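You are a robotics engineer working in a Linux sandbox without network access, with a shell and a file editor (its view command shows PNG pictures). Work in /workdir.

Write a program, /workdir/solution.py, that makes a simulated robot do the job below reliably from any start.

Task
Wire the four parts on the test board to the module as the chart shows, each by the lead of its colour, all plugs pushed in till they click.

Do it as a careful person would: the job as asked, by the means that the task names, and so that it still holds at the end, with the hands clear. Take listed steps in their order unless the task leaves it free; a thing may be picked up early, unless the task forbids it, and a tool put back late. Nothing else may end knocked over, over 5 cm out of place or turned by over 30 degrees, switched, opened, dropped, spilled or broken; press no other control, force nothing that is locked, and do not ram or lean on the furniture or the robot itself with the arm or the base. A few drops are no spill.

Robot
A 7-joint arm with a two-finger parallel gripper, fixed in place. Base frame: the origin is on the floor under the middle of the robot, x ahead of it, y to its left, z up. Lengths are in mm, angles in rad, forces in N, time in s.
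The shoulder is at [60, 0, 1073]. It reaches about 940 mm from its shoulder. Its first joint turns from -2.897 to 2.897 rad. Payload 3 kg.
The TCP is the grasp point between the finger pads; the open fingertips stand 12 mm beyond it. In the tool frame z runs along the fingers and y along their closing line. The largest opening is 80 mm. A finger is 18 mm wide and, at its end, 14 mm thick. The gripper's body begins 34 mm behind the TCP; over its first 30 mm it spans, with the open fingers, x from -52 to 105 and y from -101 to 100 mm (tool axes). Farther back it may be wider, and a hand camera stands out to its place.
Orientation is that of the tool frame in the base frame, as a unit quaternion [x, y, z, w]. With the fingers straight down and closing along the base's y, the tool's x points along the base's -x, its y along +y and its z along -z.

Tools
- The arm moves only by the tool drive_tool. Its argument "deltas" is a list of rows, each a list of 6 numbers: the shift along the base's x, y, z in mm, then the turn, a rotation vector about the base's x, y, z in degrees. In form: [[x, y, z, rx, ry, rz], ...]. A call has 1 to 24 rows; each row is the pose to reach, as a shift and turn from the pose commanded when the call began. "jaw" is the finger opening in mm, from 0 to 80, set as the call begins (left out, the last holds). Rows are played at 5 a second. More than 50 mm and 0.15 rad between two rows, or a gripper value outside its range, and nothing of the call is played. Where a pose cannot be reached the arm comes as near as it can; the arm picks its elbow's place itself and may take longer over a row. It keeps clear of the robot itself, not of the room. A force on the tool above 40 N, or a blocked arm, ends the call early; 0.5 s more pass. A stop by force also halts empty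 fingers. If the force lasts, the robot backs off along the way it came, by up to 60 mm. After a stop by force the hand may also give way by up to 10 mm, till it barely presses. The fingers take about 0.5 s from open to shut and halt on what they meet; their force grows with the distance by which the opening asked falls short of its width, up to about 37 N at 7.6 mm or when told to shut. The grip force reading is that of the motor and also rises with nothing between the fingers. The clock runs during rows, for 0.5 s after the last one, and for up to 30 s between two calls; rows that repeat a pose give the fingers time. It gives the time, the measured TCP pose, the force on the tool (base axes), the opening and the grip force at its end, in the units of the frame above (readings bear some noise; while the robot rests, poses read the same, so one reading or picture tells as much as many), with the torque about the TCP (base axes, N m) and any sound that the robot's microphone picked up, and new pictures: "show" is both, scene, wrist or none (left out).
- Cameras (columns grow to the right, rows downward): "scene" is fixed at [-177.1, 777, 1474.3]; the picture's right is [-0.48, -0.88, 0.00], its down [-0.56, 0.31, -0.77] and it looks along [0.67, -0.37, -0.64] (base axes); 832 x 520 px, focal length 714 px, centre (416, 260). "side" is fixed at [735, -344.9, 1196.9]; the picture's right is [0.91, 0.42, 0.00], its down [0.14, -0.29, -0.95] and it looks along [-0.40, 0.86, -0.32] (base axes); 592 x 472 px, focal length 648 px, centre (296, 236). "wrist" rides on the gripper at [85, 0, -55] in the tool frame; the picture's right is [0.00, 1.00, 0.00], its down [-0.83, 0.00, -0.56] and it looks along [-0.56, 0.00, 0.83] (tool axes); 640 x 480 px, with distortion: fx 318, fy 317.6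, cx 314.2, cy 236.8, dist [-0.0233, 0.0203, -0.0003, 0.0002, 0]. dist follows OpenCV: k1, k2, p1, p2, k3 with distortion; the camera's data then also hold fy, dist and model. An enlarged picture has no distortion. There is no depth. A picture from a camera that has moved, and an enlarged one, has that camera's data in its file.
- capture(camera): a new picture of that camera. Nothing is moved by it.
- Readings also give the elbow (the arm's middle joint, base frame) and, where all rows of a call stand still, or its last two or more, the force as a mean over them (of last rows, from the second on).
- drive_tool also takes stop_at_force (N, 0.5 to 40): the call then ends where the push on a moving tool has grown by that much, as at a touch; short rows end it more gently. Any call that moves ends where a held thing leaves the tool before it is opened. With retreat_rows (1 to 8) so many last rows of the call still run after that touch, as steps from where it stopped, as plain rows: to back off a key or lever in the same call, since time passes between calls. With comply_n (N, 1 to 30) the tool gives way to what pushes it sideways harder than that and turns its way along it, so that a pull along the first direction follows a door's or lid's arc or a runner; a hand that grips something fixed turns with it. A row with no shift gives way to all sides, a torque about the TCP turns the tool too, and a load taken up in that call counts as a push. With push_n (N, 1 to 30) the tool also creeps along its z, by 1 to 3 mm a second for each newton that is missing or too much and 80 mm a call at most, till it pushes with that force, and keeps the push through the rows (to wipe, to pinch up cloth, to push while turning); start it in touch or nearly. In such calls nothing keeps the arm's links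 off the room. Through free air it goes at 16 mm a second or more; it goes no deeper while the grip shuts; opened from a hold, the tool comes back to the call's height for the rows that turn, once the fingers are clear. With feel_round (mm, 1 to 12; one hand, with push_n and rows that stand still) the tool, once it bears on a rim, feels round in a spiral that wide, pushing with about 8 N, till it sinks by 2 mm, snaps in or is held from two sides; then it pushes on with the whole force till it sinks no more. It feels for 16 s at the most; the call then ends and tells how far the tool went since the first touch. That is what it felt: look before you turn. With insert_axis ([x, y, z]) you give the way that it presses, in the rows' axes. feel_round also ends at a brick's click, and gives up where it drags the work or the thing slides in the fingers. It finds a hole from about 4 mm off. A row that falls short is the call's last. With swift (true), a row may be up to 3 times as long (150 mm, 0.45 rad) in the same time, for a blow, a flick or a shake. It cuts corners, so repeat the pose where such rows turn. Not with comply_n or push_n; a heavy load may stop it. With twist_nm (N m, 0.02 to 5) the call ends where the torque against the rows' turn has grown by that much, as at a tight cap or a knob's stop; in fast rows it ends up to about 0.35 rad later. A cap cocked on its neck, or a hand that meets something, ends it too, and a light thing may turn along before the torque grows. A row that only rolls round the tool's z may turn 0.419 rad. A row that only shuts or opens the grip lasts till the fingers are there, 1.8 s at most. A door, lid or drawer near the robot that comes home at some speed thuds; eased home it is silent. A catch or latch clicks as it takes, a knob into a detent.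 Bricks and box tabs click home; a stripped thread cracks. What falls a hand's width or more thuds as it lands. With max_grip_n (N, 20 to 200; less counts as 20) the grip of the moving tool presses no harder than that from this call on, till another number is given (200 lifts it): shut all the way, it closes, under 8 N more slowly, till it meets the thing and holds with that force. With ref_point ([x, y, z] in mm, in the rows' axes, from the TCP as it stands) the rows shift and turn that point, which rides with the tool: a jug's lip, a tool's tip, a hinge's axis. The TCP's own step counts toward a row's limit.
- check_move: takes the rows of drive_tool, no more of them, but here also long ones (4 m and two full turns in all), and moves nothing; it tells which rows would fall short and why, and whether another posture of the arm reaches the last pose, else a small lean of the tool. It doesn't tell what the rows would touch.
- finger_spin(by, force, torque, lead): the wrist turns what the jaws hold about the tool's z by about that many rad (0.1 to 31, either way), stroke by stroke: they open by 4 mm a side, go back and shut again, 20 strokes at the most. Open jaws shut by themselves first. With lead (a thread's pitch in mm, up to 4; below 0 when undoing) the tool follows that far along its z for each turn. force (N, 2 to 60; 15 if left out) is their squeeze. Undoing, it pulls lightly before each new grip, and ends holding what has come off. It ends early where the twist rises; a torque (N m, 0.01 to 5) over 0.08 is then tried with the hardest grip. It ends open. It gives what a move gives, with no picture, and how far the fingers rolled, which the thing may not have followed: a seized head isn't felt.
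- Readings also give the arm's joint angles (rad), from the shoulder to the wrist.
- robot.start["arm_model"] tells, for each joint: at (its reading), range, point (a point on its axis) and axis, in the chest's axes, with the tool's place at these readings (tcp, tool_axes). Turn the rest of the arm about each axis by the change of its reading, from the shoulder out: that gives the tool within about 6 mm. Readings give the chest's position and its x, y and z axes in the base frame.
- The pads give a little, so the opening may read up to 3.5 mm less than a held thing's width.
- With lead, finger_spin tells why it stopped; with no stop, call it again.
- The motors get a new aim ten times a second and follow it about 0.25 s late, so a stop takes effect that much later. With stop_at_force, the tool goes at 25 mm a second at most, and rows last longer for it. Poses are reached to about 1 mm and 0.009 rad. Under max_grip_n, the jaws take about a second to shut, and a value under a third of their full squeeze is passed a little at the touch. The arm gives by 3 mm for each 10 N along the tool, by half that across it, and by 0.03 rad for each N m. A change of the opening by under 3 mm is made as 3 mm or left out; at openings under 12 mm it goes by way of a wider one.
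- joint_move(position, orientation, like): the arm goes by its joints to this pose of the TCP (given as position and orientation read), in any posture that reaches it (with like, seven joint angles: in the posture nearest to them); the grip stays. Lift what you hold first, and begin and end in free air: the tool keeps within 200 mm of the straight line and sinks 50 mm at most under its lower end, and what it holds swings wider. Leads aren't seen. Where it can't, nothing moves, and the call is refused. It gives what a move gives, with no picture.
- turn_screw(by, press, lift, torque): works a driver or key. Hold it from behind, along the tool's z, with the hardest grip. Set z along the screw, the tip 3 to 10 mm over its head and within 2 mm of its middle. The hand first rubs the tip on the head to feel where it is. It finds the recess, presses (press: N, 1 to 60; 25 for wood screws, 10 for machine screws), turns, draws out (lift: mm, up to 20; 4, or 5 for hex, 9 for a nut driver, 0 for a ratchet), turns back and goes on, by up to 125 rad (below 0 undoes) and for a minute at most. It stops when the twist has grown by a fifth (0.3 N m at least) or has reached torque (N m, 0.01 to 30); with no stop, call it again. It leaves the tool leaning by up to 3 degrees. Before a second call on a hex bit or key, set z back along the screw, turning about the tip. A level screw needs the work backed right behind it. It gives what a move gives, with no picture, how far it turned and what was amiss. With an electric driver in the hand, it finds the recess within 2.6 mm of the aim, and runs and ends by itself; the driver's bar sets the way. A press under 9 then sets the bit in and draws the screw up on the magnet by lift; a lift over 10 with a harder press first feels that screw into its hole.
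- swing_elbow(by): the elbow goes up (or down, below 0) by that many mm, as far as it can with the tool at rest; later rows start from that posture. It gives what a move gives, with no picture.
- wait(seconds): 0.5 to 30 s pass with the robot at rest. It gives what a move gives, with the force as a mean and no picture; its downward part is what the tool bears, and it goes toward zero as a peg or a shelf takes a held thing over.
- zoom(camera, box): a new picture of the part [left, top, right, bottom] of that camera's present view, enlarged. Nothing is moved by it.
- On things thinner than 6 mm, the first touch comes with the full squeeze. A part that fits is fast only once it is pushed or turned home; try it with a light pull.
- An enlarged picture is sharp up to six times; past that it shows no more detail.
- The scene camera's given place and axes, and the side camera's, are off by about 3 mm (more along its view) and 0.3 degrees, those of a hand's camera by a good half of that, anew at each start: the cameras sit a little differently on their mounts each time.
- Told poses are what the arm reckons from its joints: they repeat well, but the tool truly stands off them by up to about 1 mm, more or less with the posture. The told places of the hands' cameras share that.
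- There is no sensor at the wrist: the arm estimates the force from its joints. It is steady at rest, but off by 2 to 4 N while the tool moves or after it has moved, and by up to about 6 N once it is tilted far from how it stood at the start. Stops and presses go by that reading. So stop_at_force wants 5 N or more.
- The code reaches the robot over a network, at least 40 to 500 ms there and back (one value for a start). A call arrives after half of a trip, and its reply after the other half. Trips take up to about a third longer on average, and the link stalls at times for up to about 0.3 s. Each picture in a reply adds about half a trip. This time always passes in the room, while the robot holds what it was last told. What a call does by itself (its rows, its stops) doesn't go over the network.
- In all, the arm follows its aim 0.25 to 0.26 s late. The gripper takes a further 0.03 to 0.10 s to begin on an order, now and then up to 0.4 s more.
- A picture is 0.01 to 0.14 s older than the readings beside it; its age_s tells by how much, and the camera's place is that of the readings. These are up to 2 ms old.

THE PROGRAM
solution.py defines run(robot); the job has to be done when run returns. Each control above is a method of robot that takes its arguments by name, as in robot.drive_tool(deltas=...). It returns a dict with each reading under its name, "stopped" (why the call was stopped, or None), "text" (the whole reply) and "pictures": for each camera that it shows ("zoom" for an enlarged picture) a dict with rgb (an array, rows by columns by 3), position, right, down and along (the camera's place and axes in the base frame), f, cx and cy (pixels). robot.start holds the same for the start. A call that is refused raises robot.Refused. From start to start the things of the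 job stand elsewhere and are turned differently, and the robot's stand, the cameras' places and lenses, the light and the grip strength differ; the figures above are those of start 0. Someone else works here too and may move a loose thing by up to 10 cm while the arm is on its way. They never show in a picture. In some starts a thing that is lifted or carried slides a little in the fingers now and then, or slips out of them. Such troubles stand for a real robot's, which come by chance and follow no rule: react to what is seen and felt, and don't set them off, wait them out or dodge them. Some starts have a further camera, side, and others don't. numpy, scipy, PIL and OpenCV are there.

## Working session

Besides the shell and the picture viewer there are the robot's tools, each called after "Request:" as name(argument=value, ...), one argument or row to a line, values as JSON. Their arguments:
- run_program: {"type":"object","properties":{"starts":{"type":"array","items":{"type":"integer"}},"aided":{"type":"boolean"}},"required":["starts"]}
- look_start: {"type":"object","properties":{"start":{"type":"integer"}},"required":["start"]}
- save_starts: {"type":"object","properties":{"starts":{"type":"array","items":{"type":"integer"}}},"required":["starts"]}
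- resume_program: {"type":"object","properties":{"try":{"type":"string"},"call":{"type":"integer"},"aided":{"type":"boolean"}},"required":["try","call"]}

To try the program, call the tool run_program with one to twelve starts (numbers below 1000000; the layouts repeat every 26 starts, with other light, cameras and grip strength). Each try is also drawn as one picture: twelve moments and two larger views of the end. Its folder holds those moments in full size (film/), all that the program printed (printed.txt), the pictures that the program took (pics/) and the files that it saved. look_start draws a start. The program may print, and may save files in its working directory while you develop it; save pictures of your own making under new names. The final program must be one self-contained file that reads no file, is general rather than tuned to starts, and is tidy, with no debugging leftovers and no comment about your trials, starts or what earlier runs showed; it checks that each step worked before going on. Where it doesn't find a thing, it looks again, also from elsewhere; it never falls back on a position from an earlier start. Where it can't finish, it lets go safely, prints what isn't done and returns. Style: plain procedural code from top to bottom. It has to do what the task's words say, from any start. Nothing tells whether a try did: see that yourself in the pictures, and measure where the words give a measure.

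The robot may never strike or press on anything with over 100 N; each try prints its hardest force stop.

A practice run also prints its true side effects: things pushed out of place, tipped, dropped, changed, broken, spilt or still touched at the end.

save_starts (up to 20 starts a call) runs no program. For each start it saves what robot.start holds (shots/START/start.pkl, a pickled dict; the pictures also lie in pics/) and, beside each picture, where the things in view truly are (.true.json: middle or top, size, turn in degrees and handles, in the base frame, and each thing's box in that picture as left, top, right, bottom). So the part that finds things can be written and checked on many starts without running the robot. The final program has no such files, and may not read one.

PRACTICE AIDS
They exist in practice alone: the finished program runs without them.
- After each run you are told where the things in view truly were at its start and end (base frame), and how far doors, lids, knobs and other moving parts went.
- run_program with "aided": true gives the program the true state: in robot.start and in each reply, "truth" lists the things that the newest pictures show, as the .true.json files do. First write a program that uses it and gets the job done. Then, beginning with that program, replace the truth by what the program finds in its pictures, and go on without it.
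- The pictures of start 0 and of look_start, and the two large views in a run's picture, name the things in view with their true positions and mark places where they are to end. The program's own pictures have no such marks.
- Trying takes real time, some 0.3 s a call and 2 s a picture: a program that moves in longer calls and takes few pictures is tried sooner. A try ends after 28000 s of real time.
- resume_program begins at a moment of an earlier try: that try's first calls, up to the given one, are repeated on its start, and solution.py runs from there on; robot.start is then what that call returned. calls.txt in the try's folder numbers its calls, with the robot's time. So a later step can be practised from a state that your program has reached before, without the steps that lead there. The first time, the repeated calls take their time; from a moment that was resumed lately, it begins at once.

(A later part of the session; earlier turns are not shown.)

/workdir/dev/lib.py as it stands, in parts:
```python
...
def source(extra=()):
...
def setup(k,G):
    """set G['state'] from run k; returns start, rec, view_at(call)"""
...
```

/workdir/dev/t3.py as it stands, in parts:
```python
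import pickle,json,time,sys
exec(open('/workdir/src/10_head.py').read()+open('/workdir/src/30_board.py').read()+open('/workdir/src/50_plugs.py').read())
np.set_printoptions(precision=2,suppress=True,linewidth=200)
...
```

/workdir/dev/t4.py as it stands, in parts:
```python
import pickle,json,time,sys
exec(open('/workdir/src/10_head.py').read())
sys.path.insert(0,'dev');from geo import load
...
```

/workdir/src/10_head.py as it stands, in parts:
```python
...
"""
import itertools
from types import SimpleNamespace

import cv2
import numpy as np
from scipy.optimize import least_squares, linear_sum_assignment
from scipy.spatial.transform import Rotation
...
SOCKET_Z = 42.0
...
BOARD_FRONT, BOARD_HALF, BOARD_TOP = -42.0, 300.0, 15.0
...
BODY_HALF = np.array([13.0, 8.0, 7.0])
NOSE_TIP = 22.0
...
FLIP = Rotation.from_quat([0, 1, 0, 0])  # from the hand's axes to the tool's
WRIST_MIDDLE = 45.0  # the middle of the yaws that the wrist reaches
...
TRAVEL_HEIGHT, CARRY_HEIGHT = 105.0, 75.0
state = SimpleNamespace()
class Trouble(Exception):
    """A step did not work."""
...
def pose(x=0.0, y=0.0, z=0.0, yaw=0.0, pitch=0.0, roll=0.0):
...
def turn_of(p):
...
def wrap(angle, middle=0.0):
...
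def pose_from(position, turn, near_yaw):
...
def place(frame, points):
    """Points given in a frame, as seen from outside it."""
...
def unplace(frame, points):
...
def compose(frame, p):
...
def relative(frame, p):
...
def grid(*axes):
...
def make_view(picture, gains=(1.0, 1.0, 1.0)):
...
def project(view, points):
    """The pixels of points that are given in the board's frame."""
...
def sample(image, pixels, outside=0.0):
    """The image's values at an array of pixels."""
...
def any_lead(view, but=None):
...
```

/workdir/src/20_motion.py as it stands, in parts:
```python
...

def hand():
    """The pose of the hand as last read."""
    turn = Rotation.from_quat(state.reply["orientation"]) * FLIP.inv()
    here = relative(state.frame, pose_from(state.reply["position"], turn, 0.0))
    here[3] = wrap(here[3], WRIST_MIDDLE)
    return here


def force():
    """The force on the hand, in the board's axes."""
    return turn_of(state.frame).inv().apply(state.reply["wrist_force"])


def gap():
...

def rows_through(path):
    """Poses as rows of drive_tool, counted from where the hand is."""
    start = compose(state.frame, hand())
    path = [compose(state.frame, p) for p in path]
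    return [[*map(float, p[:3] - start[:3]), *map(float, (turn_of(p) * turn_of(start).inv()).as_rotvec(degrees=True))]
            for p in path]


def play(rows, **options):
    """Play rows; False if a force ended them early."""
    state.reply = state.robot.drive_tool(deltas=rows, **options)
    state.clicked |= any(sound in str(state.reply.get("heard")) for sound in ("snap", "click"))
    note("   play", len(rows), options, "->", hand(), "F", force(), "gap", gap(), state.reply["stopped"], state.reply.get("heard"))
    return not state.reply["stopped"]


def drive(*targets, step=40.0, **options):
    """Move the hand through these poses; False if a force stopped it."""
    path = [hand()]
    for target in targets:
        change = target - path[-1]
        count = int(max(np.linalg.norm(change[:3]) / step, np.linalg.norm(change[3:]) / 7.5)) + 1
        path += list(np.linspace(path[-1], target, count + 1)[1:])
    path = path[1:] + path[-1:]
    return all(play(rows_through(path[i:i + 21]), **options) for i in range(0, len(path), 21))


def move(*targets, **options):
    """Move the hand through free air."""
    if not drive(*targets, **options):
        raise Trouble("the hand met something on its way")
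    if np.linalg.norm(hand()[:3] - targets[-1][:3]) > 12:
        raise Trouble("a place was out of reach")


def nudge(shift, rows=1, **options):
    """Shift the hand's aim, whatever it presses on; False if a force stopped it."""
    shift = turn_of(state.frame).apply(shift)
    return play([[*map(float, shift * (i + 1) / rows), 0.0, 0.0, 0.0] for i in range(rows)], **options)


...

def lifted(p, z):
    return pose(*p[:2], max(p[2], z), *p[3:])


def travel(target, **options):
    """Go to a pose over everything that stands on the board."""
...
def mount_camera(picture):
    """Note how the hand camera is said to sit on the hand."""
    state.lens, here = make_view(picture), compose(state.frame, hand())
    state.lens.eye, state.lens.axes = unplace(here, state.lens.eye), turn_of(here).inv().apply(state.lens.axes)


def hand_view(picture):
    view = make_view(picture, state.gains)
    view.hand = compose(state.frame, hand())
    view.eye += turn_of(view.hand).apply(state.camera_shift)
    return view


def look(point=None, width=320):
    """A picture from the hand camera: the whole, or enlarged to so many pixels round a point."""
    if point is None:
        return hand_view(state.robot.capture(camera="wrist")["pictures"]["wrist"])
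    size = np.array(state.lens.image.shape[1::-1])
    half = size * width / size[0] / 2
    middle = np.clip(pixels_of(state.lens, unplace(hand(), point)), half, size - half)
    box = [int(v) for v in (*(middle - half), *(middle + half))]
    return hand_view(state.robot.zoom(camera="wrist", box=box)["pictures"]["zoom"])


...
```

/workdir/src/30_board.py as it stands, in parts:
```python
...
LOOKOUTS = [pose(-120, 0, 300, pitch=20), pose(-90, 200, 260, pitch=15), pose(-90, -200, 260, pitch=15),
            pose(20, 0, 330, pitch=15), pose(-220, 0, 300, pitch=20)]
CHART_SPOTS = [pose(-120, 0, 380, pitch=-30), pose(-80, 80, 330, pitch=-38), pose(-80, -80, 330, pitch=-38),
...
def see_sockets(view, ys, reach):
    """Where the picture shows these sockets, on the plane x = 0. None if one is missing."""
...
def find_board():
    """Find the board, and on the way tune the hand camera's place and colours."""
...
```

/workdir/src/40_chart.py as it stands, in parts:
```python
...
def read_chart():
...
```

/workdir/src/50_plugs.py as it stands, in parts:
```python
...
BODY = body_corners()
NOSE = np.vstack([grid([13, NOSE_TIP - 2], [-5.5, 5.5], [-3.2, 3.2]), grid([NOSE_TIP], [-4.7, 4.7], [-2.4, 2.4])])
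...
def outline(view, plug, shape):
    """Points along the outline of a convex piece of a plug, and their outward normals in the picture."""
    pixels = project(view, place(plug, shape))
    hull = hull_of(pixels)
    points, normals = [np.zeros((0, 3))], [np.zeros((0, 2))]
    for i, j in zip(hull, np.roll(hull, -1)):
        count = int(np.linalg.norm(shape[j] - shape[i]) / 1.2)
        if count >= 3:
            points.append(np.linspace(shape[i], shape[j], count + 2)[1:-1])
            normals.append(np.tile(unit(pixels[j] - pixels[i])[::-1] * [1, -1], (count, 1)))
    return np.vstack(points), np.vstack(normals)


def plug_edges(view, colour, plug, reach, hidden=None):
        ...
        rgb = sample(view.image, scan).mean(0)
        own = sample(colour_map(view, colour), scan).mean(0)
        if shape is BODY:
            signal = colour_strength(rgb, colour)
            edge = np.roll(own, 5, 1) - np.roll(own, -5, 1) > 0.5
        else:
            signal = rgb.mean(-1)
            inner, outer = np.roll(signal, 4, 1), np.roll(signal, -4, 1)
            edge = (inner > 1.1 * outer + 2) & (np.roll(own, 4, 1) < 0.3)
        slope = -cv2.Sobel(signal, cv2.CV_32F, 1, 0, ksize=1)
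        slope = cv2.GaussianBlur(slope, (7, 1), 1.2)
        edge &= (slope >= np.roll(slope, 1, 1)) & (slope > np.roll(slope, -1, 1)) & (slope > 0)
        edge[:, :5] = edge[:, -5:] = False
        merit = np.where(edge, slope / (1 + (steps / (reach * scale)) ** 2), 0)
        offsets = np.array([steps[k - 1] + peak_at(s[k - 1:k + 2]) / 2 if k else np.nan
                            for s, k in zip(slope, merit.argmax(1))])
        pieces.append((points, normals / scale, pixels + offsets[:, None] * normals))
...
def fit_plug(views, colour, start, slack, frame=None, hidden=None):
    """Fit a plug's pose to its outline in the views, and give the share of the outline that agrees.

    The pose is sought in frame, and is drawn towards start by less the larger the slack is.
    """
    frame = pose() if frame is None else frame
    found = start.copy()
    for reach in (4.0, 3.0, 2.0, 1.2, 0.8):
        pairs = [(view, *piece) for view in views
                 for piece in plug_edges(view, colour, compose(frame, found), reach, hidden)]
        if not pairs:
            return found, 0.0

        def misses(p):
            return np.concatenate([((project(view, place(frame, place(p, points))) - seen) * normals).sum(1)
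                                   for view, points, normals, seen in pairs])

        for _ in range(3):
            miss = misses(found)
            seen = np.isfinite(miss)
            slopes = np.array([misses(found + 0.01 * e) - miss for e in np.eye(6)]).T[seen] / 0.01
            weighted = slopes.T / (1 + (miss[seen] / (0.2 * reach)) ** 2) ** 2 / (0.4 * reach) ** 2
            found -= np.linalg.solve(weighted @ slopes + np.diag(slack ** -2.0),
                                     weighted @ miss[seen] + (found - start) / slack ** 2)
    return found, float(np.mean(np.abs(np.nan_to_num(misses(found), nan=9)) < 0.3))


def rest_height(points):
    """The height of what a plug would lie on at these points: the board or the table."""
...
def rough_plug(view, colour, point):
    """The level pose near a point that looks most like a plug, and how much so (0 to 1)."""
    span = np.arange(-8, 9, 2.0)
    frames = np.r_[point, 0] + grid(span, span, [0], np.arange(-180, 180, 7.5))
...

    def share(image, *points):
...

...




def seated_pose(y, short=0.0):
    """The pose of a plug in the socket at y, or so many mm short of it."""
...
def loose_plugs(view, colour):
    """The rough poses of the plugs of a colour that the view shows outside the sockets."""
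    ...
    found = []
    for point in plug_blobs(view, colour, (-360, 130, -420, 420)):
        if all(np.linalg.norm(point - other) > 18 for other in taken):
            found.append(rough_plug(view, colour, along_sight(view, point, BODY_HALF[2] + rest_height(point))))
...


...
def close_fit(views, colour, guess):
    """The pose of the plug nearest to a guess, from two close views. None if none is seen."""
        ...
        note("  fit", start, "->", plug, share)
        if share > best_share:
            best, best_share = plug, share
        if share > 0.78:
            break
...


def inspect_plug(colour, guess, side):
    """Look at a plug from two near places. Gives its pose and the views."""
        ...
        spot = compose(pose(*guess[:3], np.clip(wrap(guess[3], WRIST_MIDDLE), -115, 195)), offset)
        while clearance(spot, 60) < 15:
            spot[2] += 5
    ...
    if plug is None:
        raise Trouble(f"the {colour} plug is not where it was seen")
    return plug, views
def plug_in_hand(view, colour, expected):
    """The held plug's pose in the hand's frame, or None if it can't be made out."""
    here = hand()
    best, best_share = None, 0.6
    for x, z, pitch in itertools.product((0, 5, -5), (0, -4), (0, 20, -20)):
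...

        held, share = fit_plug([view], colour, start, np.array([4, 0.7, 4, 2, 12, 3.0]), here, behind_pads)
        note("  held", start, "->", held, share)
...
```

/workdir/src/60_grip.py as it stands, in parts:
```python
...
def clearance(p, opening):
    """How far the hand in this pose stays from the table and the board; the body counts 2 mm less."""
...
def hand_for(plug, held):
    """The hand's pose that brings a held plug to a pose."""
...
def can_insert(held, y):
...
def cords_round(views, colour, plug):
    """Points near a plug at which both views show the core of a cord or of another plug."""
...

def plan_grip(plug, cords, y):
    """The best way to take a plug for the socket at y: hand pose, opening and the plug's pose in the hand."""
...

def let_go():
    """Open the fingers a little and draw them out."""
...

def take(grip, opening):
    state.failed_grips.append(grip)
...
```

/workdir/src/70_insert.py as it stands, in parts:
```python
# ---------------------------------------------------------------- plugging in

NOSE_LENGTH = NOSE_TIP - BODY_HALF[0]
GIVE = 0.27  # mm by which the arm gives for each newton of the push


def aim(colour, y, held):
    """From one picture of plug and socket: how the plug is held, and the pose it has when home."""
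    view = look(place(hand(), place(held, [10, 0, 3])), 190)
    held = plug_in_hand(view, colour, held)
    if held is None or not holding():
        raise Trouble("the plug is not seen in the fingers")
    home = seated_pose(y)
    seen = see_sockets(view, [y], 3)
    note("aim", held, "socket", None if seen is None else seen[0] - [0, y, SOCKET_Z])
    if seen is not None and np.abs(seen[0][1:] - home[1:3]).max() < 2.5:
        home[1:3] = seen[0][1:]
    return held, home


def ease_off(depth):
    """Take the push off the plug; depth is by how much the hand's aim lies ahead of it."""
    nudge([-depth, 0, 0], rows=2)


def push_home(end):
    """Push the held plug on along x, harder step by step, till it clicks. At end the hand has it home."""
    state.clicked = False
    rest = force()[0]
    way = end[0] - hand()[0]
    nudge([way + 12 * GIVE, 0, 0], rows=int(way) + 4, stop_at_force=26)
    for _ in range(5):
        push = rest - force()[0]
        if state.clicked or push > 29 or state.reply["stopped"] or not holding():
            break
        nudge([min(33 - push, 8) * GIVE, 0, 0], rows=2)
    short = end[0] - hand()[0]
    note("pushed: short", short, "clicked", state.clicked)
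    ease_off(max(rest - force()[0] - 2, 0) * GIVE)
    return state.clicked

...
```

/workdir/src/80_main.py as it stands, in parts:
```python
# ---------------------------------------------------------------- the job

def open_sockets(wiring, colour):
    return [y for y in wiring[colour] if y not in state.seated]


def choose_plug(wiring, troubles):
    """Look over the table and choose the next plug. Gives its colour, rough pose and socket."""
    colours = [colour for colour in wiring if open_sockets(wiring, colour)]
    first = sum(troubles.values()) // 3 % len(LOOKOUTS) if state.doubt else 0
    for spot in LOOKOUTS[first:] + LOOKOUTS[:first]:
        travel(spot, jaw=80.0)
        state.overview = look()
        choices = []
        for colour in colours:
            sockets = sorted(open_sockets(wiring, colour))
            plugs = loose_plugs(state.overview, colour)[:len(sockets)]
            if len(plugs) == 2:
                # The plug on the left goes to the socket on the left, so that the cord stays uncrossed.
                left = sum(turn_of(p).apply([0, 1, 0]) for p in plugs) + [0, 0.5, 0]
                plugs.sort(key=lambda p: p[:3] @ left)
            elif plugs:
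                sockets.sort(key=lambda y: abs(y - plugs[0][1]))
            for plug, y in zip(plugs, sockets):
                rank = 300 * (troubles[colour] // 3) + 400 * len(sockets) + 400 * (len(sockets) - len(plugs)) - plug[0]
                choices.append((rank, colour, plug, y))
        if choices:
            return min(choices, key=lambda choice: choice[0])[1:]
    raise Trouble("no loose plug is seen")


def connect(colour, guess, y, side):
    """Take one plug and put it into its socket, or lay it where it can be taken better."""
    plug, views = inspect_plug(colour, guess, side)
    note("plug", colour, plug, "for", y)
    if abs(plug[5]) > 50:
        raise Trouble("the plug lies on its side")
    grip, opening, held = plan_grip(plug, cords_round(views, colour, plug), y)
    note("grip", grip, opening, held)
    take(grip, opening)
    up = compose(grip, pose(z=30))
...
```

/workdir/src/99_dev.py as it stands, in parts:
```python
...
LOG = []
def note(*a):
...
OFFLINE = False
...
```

View /workdir/view/m.png

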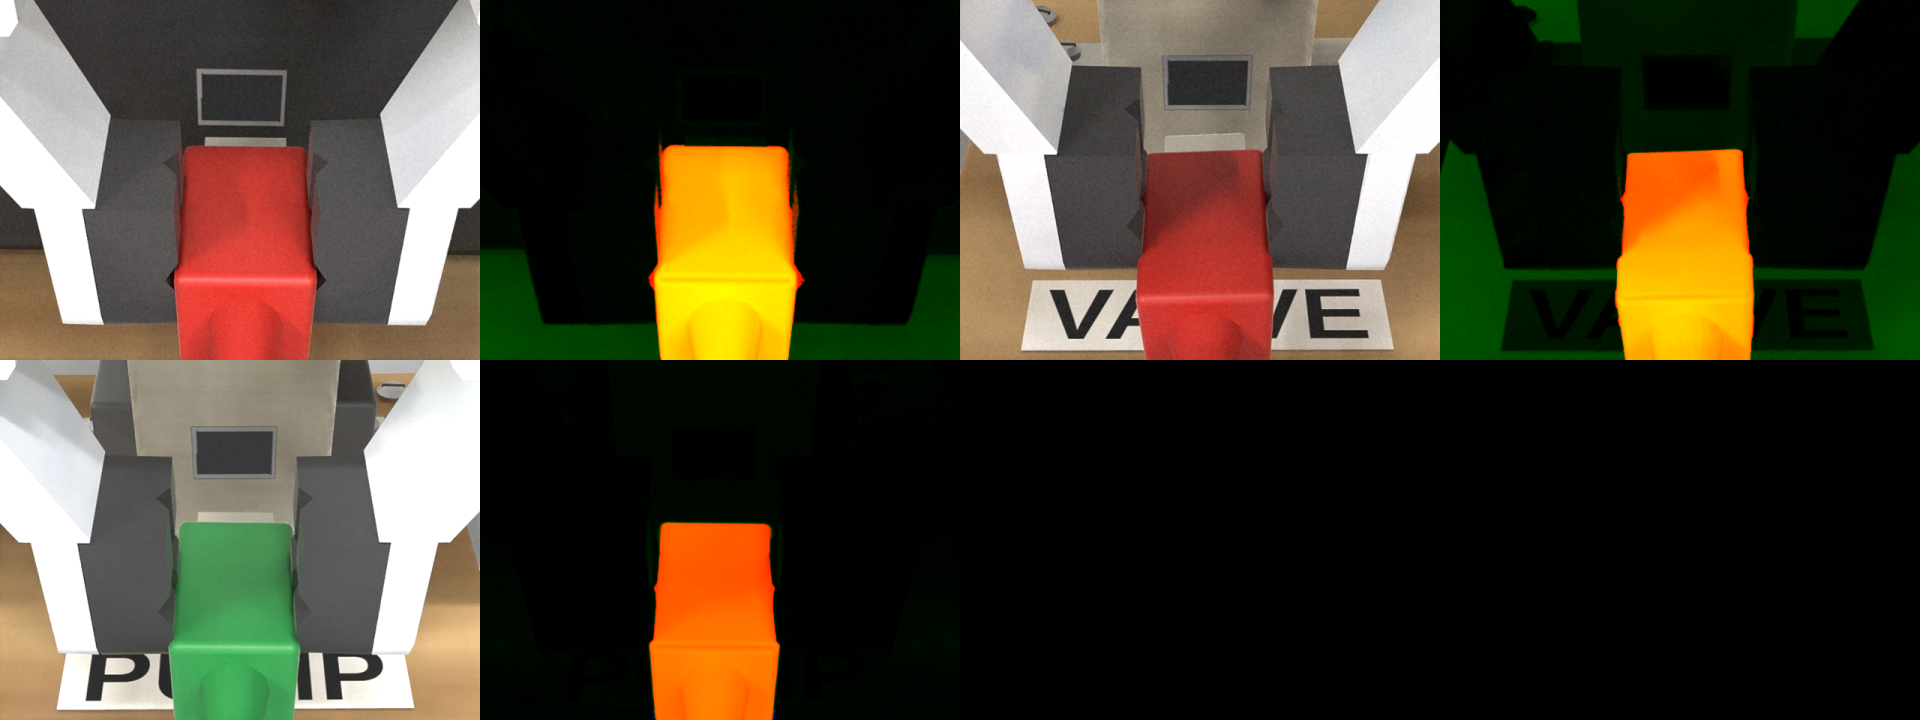

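```bash
cd /workdir && cat > dev/t8.py <<'E'
import sys;sys.path.insert(0,'/workdir/dev');from lib import *
exec(source());OFFLINE=False
np.set_printoptions(precision=2)
A=[];B=[]
for k in sys.argv[1:]:
    start,rec,L,view_at=setup(k,globals())
    p=np.array(start['position']);R=Rotation.from_quat(start['orientation'])
    for i,(n,a,r) in enumerate(rec):
        if n=='drive_tool':
            if r['stopped']: break
            p=p+a['deltas'][-1][:3];R=Rotation.from_rotvec(a['deltas'][-1][3:],degrees=True)*R
            e=np.r_[r['position']-p,(Rotation.from_quat(r['orientation'])*R.inv()).as_rotvec(degrees=True)]
        elif r['pictures']:
            v=make_view(list(r['pictures'].values())[0]);T=Rotation.from_matrix(v.axes.T@state.lens.axes)
            f=np.r_[v.eye-T.apply(state.lens.eye)-p,(T*FLIP*R.inv()).as_rotvec(degrees=True)]
            A.append(e);B.append(f)
            if k==sys.argv[1]: print(i+1,e,f)
print(np.mean(A,0),np.std(A,0));print(np.mean(B,0),np.std(B,0))
E
python3 dev/t8.py 9_0 9_3 9_4
```

```text
2 [-0.06  0.36 -0.2   0.03  0.22 -0.  ] [-0.51 -0.    0.08  0.12  0.12 -0.07]
4 [ 0.57 -0.07  0.    0.03 -0.06  0.14] [ 0.33 -0.4   0.    0.07 -0.08  0.12]
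6 [ 0.09  0.02 -0.7  -0.14  0.22 -0.07] [ 0.4  -0.05 -0.27  0.07  0.05 -0.14]
8 [-0.04 -0.03 -0.33  0.12  0.2   0.07] [-0.55 -0.26 -0.15  0.16  0.15  0.05]
10 [ 0.32 -0.03  0.24 -0.2   0.07  0.06] [ 0.29 -0.58 -0.25 -0.19  0.08  0.  ]
12 [-0.24  0.38  0.04  0.07  0.09 -0.17] [-0.33  0.18 -0.02  0.09  0.05 -0.13]
14 [ 0.2  -0.41 -0.56  0.21 -0.23 -0.22] [ 0.14 -0.68 -0.39  0.11 -0.3  -0.22]
16 [ 0.54  0.31 -0.16  0.02 -0.24 -0.22] [ 0.28  0.04  0.09  0.01 -0.3  -0.23]
18 [ 0.17 -0.11 -0.26  0.15 -0.33  0.06] [ 0.2  -0.35 -0.1   0.17 -0.27  0.02]
20 [ 0.22 -0.27 -0.36  0.07 -0.19  0.38] [ 0.33 -0.12  0.02 -0.05 -0.11  0.24]
27 [ 0.46 -0.61 -0.23  0.05  0.18 -0.27] [ 0.02 -0.73 -0.44 -0.04  0.2  -0.29]
[-0.13 -0.05 -0.25  0.01 -0.01 -0.01] [0.35 0.31 0.25 0.12 0.17 0.17]
[-0.14 -0.23 -0.12  0.02 -0.01 -0.03] [0.31 0.3  0.25 0.12 0.16 0.15]
```

```bash
cd /workdir && python3 - <<'E'
import re
def sub(p,a,b,new):
    s=open(p).read();i=s.index(a);j=s.index(b,i) if b else len(s);open(p,'w').write(s[:i]+new+s[j:])
def rep(p,a,b):
    s=open(p).read();assert a in s,a;open(p,'w').write(s.replace(a,b))
p='src/20_motion.py'
sub(p,'def hand():','def force():','''def in_board(p):
    """A pose of the hand, from the base's frame into the board's."""
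    p = relative(state.frame, p)
    p[3] = wrap(p[3], WRIST_MIDDLE)
    return p


def hand_in_base():
    return pose_from(state.reply["position"], Rotation.from_quat(state.reply["orientation"]) * FLIP.inv(), 0.0)


def hand():
    """The pose of the hand as last read."""
    return in_board(hand_in_base())


''')
sub(p,'def rows_through','def lifted','''def rows_through(path):
    """Poses as rows of drive_tool, which count from the pose last commanded."""
    rows = []
    for p in (compose(state.frame, p) for p in path):
        turn = (turn_of(p) * turn_of(state.aim).inv()).as_rotvec(degrees=True)
        rows.append([float(v) for v in (*(p[:3] - state.aim[:3]), *turn)])
    return rows


def play(path, **options):
    """One call of drive_tool; False if it was ended early."""
    state.reply = state.robot.drive_tool(deltas=rows_through(path), **options)
    state.clicked |= any(sound in str(state.reply.get("heard")) for sound in ("snap", "click"))
    miss = hand() - path[-1]
    free = np.linalg.norm(force()) < 5
    if state.reply["stopped"] or np.abs(miss).max() > (2.5 if free else 12):
        state.aim = hand_in_base()
    else:
        state.aim = compose(state.frame, path[-1] + 0.25 * miss * free)
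    note("   play", len(path), options, "->", hand(), "F", force(), "gap", gap(), str(state.reply["stopped"])[:70], state.reply.get("heard"))
    return not state.reply["stopped"]


def drive(*targets, step=40.0, **options):
    """Move the hand through these poses; False if it was stopped."""
    path = [in_board(state.aim)]
    for target in targets:
        change = target - path[-1]
        count = int(max(np.linalg.norm(change[:3]) / step, np.linalg.norm(change[3:]) / 7.5)) + 1
        path += list(np.linspace(path[-1], target, count + 1)[1:])
    path = path[1:] + path[-1:]
    return all(play(path[i:i + 21], **options) for i in range(0, len(path), 21))


def move(*targets, **options):
    """Move the hand through free air."""
    if not drive(*targets, **options):
        raise Trouble("the hand met something on its way")


def set_jaw(opening):
    play([in_board(state.aim)] * 3, jaw=float(opening))


''')
rep(p,'''    state.lens, here = make_view(picture), compose(state.frame, hand())''','''    state.lens, here = make_view(picture), hand_in_base()''')
sub(p,'def hand_view','def look(','''def hand_view(picture):
    """A view of the hand camera, with the pose that the hand had in it."""
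    view = make_view(picture, state.gains)
    turn = Rotation.from_matrix(view.axes.T @ state.lens.axes)
    view.hand = pose_from(view.eye - turn.apply(state.lens.eye), turn, 0.0)
    view.eye += turn.apply(state.camera_shift)
    return view


''')
rep('src/30_board.py','''            pose(20, 0, 330, pitch=15), pose(-220, 0, 300, pitch=20)]''','''            pose(-220, 0, 300, pitch=20), pose(-70, 0, 200, pitch=15)]''')
p='src/50_plugs.py'
rep(p,'count = int(np.linalg.norm(shape[j] - shape[i]) / 1.2)\n        if count >= 3:','count = int(np.linalg.norm(shape[j] - shape[i]) / 0.8)\n        if count >= 4:')
rep(p,'inner > 1.1 * outer + 2','inner > 1.05 * outer + 1')
rep(p,'for reach in (4.0, 3.0, 2.0, 1.2, 0.8):','for reach in (4.0, 3.0, 2.0, 1.5, 1.1, 0.8):')
rep(p,'span = np.arange(-8, 9, 2.0)','span = np.arange(-12, 13, 2.0)')
rep(p,'''        if all(np.linalg.norm(point - other) > 18 for other in taken):''','''        on_fixture = point[0] > 18 and abs(point[1]) < BOARD_HALF + 20
        if not on_fixture and all(np.linalg.norm(point - other) > 18 for other in taken):''')
rep(p,'    here = hand()\n    best, best_share = None, 0.6','    here = in_board(view.hand)\n    best, best_share = None, 0.6')
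rep(p,'np.array([4, 0.7, 4, 2, 12, 3.0])','np.array([4, 0.7, 4, 2, 12, 6.0])')
rep(p,'''        if share > best_share:
            best, best_share = held, share
        if share > 0.85:''','''        if share > best_share:
            best, best_share = held, share + 0.05
        if share > 0.8:''')
rep(p,'''        while clearance(spot, 60) < 15:''','''        spot[3] = wrap(spot[3], WRIST_MIDDLE)
        while clearance(spot, 60) < 15:''')
rep(p,'''        raise Trouble(f"the {colour}''','''        state.not_found.append(guess)
        raise Trouble(f"the {colour}''')
p='src/60_grip.py'
sub(p,'def plan_grip','def let_go','''def grips_on(plug, along, yaw, pitch, roll, quarter):
    """Grips of one kind, from the deepest up: how far the hand rides above the plug, its pose, the opening, the hold."""
    upright = compose(plug, pose(roll=quarter))
    opening = 2 * BODY_HALF[2 if quarter else 1] + 6 + 0.15 * abs(roll)
    slanted = compose(upright, pose(along, 0, 0, yaw, pitch, roll))
    slanted[3] = wrap(slanted[3], WRIST_MIDDLE)
    highest = min(14.5, 16.5 - 0.14 * abs(roll))
    if clearance(compose(slanted, pose(z=highest)), opening) < 1:
        return
    for rise in np.arange(8, highest + 0.1, 0.8):
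        grip = compose(slanted, pose(z=rise))
        if clearance(grip, opening) >= 1:
            squared = compose(pose(roll=quarter), compose(pose(along, 0, 0, yaw, pitch), pose(z=rise)))
            yield rise, grip, opening, relative(squared, pose())


def plan_grip(plug, cords, y):
    """The best way to take a plug for the socket at y: hand pose, opening and the plug's pose in the hand."""
    def awkwardness(along, yaw, pitch, roll, quarter):
        return 0.4 * abs(along + 3) + 0.3 * abs(pitch) + 0.2 * abs(roll) + 0.06 * (abs(yaw) + abs(quarter))

    kinds = itertools.product((-3, 0, 3, -6, -9, -12, 7, 11), (0, 180), (0, -15, 15, -30, 30, -45),
                              (0, 7, -7, 11, -11, 14, -14, 17, -17, 21, -21, 27, -27), (0, -np.copysign(90, plug[5])))
    best, in_reach = (np.inf,), {}
    for kind in sorted(kinds, key=lambda kind: awkwardness(*kind)):
        if awkwardness(*kind) + 8 > best[0]:
            break
        for rise, grip, opening, held in grips_on(plug, *kind):
            x, across, z = unplace(grip, cords).T
            in_the_way = np.sum((np.abs(x) < 11.5) & (np.abs(across) < opening / 2 + 16) & (z > -14.5))
            cost = awkwardness(*kind) + rise + 6 * np.log1p(in_the_way / 4) + 12 * (not can_insert(held, y))
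            cost += 8 * sum(np.linalg.norm(grip - other) < 5 for other in state.failed_grips)
            if cost < best[0]:
                turn = tuple(np.round(grip[3:] / 15))
                if turn not in in_reach:
                    in_reach[turn] = reachable(compose(grip, pose(z=30)), grip)
                if in_reach[turn]:
                    best = cost, grip, opening, held
                    note("    plan", cost, kind, rise, in_the_way)
    if len(best) == 1:
        raise Trouble("there is no way to grip the plug where it lies")
    return best[1:]


def holding(held):
    """Whether the opening is that of a plug held this way."""
    return -1.7 < gap() - 2 * BODY_HALF[1 if abs(held[5]) < 45 else 2] < 0.4


''')
sub(p,'def take(',None,'''def take(grip, opening, held):
    """Close the fingers on a plug."""
    state.failed_grips.append(grip)
    move(compose(grip, pose(z=28)), jaw=float(opening))
    drive(grip, step=4, stop_at_force=9)
    if np.linalg.norm(hand()[:3] - grip[:3]) > 2.8:
        move(compose(grip, pose(z=40)))
        raise Trouble("the fingers did not get down to the plug")
    set_jaw(0)
    if not holding(held):
        let_go()
        raise Trouble("the fingers did not close on the plug's sides")
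    state.failed_grips.pop()


def carry(held, *targets):
    if not drive(*targets, step=25) or not holding(held):
        raise Trouble("the plug was lost or held back on the way")


def places_at_ease(mate, side):
    """Level poses for a plug that leave its cord in a plain U from the plug at its other end, and their strain."""
    bend = compose(pose(*mate[:2], BODY_HALF[2], mate[3]), pose(-132, 25 * side))
    for opened in range(0, 131, 10):
        yield compose(compose(bend, pose(yaw=opened * side)), pose(132, 25 * side)), opened / 10


def rest_place(job, held):
    """A clear place to lay the held plug, where its cord won't twist it and it can be gripped well."""
    places = [(pose(min(job.plug[0], -125) - back, job.plug[1], BODY_HALF[2], np.clip(wrap(job.plug[3]), -90, 90)), 30)
              for back in (0, 30, 60)]
    if job.mate is not None:
        toward = seated_pose(job.y) if job.mate[2] > SOCKET_Z - 5 else job.plug
        side = np.copysign(1, unplace(job.mate, toward[:3])[1])
        places += list(places_at_ease(job.mate, side))
        places += [(p, strain + 15) for p, strain in places_at_ease(job.mate, -side)]
    others = any_lead(state.overview, but=job.colour)
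    patch = grid(range(-24, 25, 2), range(-28, 29, 2), [-4])

    def cost(p, strain):
        usable = p[0] > -300 and abs(p[1]) < 330 and all(-115 < wrap(p[3] - yaw, WRIST_MIDDLE) < 195 for yaw in (0, held[3]))
        usable = usable and clearance(pose(*p[:2], 15, p[3] - held[3]), 26) > 1
        crowd = sample(others, project(state.overview, place(p, patch))).mean()
        repeats = sum(np.linalg.norm(p[:2] - other[:2]) < 40 for other in state.laid)
        return strain + 200 * crowd + 12 * repeats + 1000 * (not usable)

    return min(places, key=lambda option: cost(*option))[0]


def lay_down(job, held):
    """Put the held plug on the table, to be taken anew."""
    spot = rest_place(job, held)
    state.laid.append(spot)
    lowest = min(place(held, np.vstack([BODY, NOSE]))[:, 2].min(), -12)
    spot = pose(*spot[:2], 2 - lowest, wrap(spot[3] - held[3], WRIST_MIDDLE))
    note("lay down at", spot)
    if drive(lifted(hand(), CARRY_HEIGHT), lifted(spot, CARRY_HEIGHT), spot + pose(z=10), step=25):
        drive(spot, step=3, stop_at_force=7)
    let_go()
''')
open('src/70_insert.py','w').write('''# ---------------------------------------------------------------- plugging in

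NOSE_LENGTH = NOSE_TIP - BODY_HALF[0]
STANDOFF = NOSE_LENGTH + 17
GIVE = 0.27  # mm by which the arm gives for each newton of the push
HARDEST_PUSH = 31.0


def sight(job, held):
    """From one picture of plug and socket: how the plug is held, and the pose it has when home."""
    view = look(place(hand(), place(held, [3, 0, 0])), 230)
    held = plug_in_hand(view, job.colour, held)
    if held is None:
        raise Trouble("the plug is not seen in the fingers")
    home = seated_pose(job.y)
    seen = see_sockets(view, [job.y], 3)
    note("aim", held, "socket", None if seen is None else seen[0] - [0, job.y, SOCKET_Z])
    if seen is not None and np.abs(seen[0][1:] - home[1:3]).max() < 2.5:
        home[1:3] += 0.7 * (seen[0][1:] - home[1:3])
    return held, home


def push_home(end, held):
    """Push the held plug along x, step by step, till it clicks. At the pose end the hand has it home."""
    state.clicked = False
    rest = force()[0]
    target = end + pose(x=max(hand()[0] - end[0], -NOSE_LENGTH) + 4.5)
    for _ in range(8):
        stopped = not drive(target, step=1.5)
        push, short = rest - force()[0], end[0] - hand()[0]
        note("pushed: short", short, "push", push, "off", (hand() - end)[1:], "clicked", state.clicked)
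        on_rim = push > 12 and short > NOSE_LENGTH - 1.8
        if state.clicked or stopped or on_rim or push > HARDEST_PUSH - 3 or short < -2 or not holding(held):
            break
        target[0] += min(4.0, (HARDEST_PUSH - push) * GIVE)
    drive(hand())
    return state.clicked


def plug_in(job, held):
    """Carry the held plug to its socket and push it in. False if it had to be laid down for a new grip."""
    before = hand_for(seated_pose(job.y, STANDOFF), held)
    carry(held, lifted(before, CARRY_HEIGHT) - pose(x=12), before)
    for dy, dz in ((0, 0), (0, 0), (0, 0.7), (0, -0.7), (0.9, 0), (-0.9, 0)):
        held, home = sight(job, held)
        if not can_insert(held, job.y):
            break
        end = hand_for(home + pose(y=dy, z=dz), held)
        carry(held, end - pose(x=NOSE_LENGTH + 3.5))
        if push_home(end, held):
            let_go()
            return True
        drive(hand() - pose(x=12), step=4)
        carry(held, hand_for(seated_pose(job.y, STANDOFF), held))
    lay_down(job, held)
    return False


def check_sockets(wiring):
    """Look at every socket that should hold a plug, and strike off those that don't."""
    colours = {y: colour for colour, ys in wiring.items() for y in ys}
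    for y in sorted(state.seated):
        travel(pose(-5, y, TRAVEL_HEIGHT), jaw=80.0)
        view = look(seated_pose(y)[:3], 200)
        plug, share = fit_plug([view], colours[y], seated_pose(y), np.array([4, 1, 0.3, 2, 1, 2.0]))
        note("socket", y, plug - seated_pose(y), share)
''')
open('src/80_main.py','w').write('''# ---------------------------------------------------------------- the job

def jobs_in_view(view, colour, ends):
    """For each loose plug of a lead: its rough pose, its socket and the plug at the other end."""
    sockets = sorted(y for y in ends if y not in state.seated)
    plugs = loose_plugs(view, colour)[:len(sockets)] if sockets else []
    mates = [seated_pose(y) for y in ends if y in state.seated] or [None]
    if len(plugs) == 2:
        # The plug on the left goes to the socket on the left, so that the cord stays uncrossed.
        left = sum(turn_of(p).apply([0, 1, 0]) for p in plugs) + [0, 0.5, 0]
        plugs.sort(key=lambda p: p[:3] @ left)
        mates = plugs[::-1]
    elif plugs:
        sockets.sort(key=lambda y: abs(y - plugs[0][1]))
    return [SimpleNamespace(colour=colour, plug=plug, y=y, mate=mate) for plug, y, mate in zip(plugs, sockets, mates)]


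def choose_job(wiring):
    """Look over the table for the next plug: that of a lead already begun, else the nearest to the board."""
    def doubts(job):
        return (job.mate is None) + sum(np.linalg.norm(job.plug[:2] - p[:2]) < 15 for p in state.not_found)

    def rank(job):
        begun = job.mate is not None and job.mate[2] == SOCKET_Z
        return 600 * doubts(job) + 300 * (state.setbacks[job.y] // 2) - 400 * begun - job.plug[0]

    jobs = []
    for spot in LOOKOUTS:
        travel(spot, jaw=80.0)
        state.overview = look()
        jobs += [job for colour, ends in wiring.items() for job in jobs_in_view(state.overview, colour, ends)]
        if any(not doubts(job) for job in jobs):
            break
    return min(jobs, key=rank, default=None)


def connect(job):
    """Take one plug and put it into its socket. False if it was only laid where it can be taken better."""
    job.plug, views = inspect_plug(job.colour, job.plug, side=(-1) ** state.setbacks[job.y])
    note("plug", job.colour, job.plug, "for", job.y)
    grip, opening, held = plan_grip(job.plug, cords_round(views, job.colour, job.plug), job.y)
    note("grip", grip, opening, held)
    take(grip, opening, held)
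    up = compose(grip, pose(z=30))
    carry(held, up, pose(*lifted(up + pose(z=15), CARRY_HEIGHT + rest_height(up))[:4]))
    if can_insert(held, job.y):
        return plug_in(job, held)
    lay_down(job, held)
    return False


def free_the_hand(job):
    """After a setback: put down whatever is still held, and lift the hand."""
    if 2 < gap() < 19 and state.reply["grasp_force"] > 8:
        lay_down(job, pose(3, 0, -12))
    drive(lifted(hand(), TRAVEL_HEIGHT), step=20)


def wire(wiring):
    for _ in range(14):
        if len(state.seated) == 2 * len(wiring):
            check_sockets(wiring)
            return
        job = choose_job(wiring)
        if job is None:
            raise Trouble("no loose plug is seen")
        try:
            if connect(job):
                state.seated.add(job.y)
                continue
        except Trouble as trouble:
            note("TROUBLE", job.colour, trouble)
            free_the_hand(job)
        state.setbacks[job.y] += 1


def run(robot):
    state.robot, state.reply, state.frame, state.clicked = robot, robot.start, pose(), False
    state.aim, state.gains, state.camera_shift = hand_in_base(), np.ones(3), np.zeros(3)
    state.seated, state.setbacks = set(), Counter()
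    state.failed_grips, state.not_found, state.laid = [], [], []
    mount_camera(robot.start["pictures"]["wrist"])
    try:
        find_board()
        wiring = read_chart()
        wire(wiring)
    except Trouble as trouble:
        print("Not done:", trouble)
    travel(LOOKOUTS[0], jaw=80.0)
    print(len(state.seated), "plugs are in")
''')
rep('src/10_head.py','import itertools\n','import itertools\nfrom collections import Counter\n')
rep('src/10_head.py',', linear_sum_assignment','')
E
cat > dev/t9.py <<'E'
import sys,time;sys.path.insert(0,'/workdir/dev');from lib import *
exec(source());OFFLINE=False
def reachable(*a): return True
for k in ('9_0','9_3','9_4'):
    start,rec,L,view_at=setup(k,globals());state.not_found=[];state.laid=[]
    for c,col,p,y in re.findall(r'^ *(\d+) +\S+ plug (\w+) \[(.*?)\] for (\S+)',L,re.M)[:14:2]:
        c=int(c);V=[view_at(c-2),view_at(c)];p=np.array(p.split(),float);t=time.time();q=close_fit(V,col,p);t1=time.time()
        C=cords_round(V,col,q);t2=time.time();g=plan_grip(q,C,float(y));print(k,c,col,q,len(C),LOG[-1][9:],'%.1f %.1f %.1f'%(t1-t,t2-t1,time.time()-t2))
E
python3 dev/t9.py; python3 dev/build.py
```

```text
9_0 20 red [-77.6  21.2   7.  -76.5   0.3   0.8] 40      plan 16.80 (0, 0, 0, 14, 0) 12.80 0 0.2 0.3 0.1
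9_0 104 green [-123.4 -252.8    8.3  -22.5    2.1  -89.2] 0      plan 25.40 (-3, 0, 0, 0, np.float64(90.0)) 8.00 0 0.3 0.2 1.1
9_0 118 green [-123.6 -252.7    9.   -22.9    3.7   89.7] 22      plan 25.40 (-3, 0, 0, 0, np.float64(-90.0)) 8.00 0 0.3 0.3 1.3
9_0 184 yellow [-117.   125.9    6.8   15.4    0.8    0. ] 0      plan 8.00 (-3, 0, 0, 0, 0) 8.00 0 0.2 0.3 0.0
9_0 246 yellow [-121.   127.7    6.9   12.5    0.8   -0.1] 0      plan 8.00 (-3, 0, 0, 0, 0) 8.00 0 0.2 0.3 0.0
9_0 311 yellow [-120.2  124.7    7.1    8.3    0.6   -2.5] 0      plan 8.00 (-3, 0, 0, 0, 0) 8.00 0 0.2 0.3 0.0
9_0 399 yellow [-116.1  -43.9    7.   -49.3    1.4   -0.7] 0      plan 8.00 (-3, 0, 0, 0, 0) 8.00 0 0.2 0.2 0.0
9_3 20 red [-70.3 118.9   6.9 -79.5   0.3  -0. ] 318      plan 15.80 (3, 0, 0, 11, 0) 11.20 0 0.2 0.2 0.1
9_3 104 red [-117.8   20.5    7.3  -48.5    0.7   -0. ] 18      plan 8.00 (-3, 0, 0, 0, 0) 8.00 0 0.2 0.3 0.0
9_3 187 red [-119.9   41.4    7.1  -10.6    0.1    3.2] 0      plan 8.00 (-3, 0, 0, 0, 0) 8.00 0 0.2 0.3 0.0
9_3 278 red [-121.5   47.5    7.3   -7.4    0.4    2.6] 0      plan 8.00 (-3, 0, 0, 0, 0) 8.00 0 0.2 0.2 0.0
9_3 340 green [-121.8 -266.1   12.   -13.2   17.6  -13.9] 197      plan 14.60 (3, 0, 0, 17, 0) 8.80 0 0.2 0.3 0.3
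9_3 390 green [-155.3 -215.8   10.4   -5.7    0.4  -57. ] 122      plan 32.00 (-9, 0, 0, -21, np.float64(90.0)) 8.00 0 0.5 0.3 1.3
9_3 428 green [-155.4 -215.9    9.9   -5.9   -1.6  -56.5] 124      plan 33.20 (-9, 0, 0, -27, np.float64(90.0)) 8.00 0 0.5 0.2 1.0
9_4 20 red [-85.7  81.6   7.4 -96.4   0.5  -0.4] 689      plan 17.20 (3, 0, 0, 14, 0) 12.00 0 0.2 0.3 0.1
9_4 104 green [-118.  -268.9   11.   -28.6   10.    -8.8] 312      plan 16.96 (-3, 0, 0, 0, 0) 13.60 3 2.9 0.3 0.6
9_4 155 green [-123.5 -130.     8.7   60.3    1.6   89.6] 395      plan 25.40 (-3, 0, 0, 0, np.float64(-90.0)) 8.00 0 0.3 0.3 1.2
9_4 196 yellow [-139.6   11.3    7.2 -101.8    0.7    0.7] 506      plan 8.00 (-3, 0, 0, 0, 0) 8.00 0 0.2 0.3 0.0
9_4 266 yellow [-197.     8.1    7.2 -113.2    0.8    0.4] 0      plan 8.00 (-3, 0, 0, 0, 0) 8.00 0 0.2 0.3 0.0
9_4 315 red [-126.     8.9    9.3  -75.1    0.7  -80.4] 0      plan 25.40 (-3, 0, 0, 0, np.float64(90.0)) 8.00 0 0.3 0.3 1.1
9_4 329 green [-123.7 -130.     8.4   60.1    0.3  -89.9] 1043      plan 26.60 (0, 0, 0, 0, np.float64(90.0)) 8.00 0 0.3 0.2 1.2
1174 lines
```

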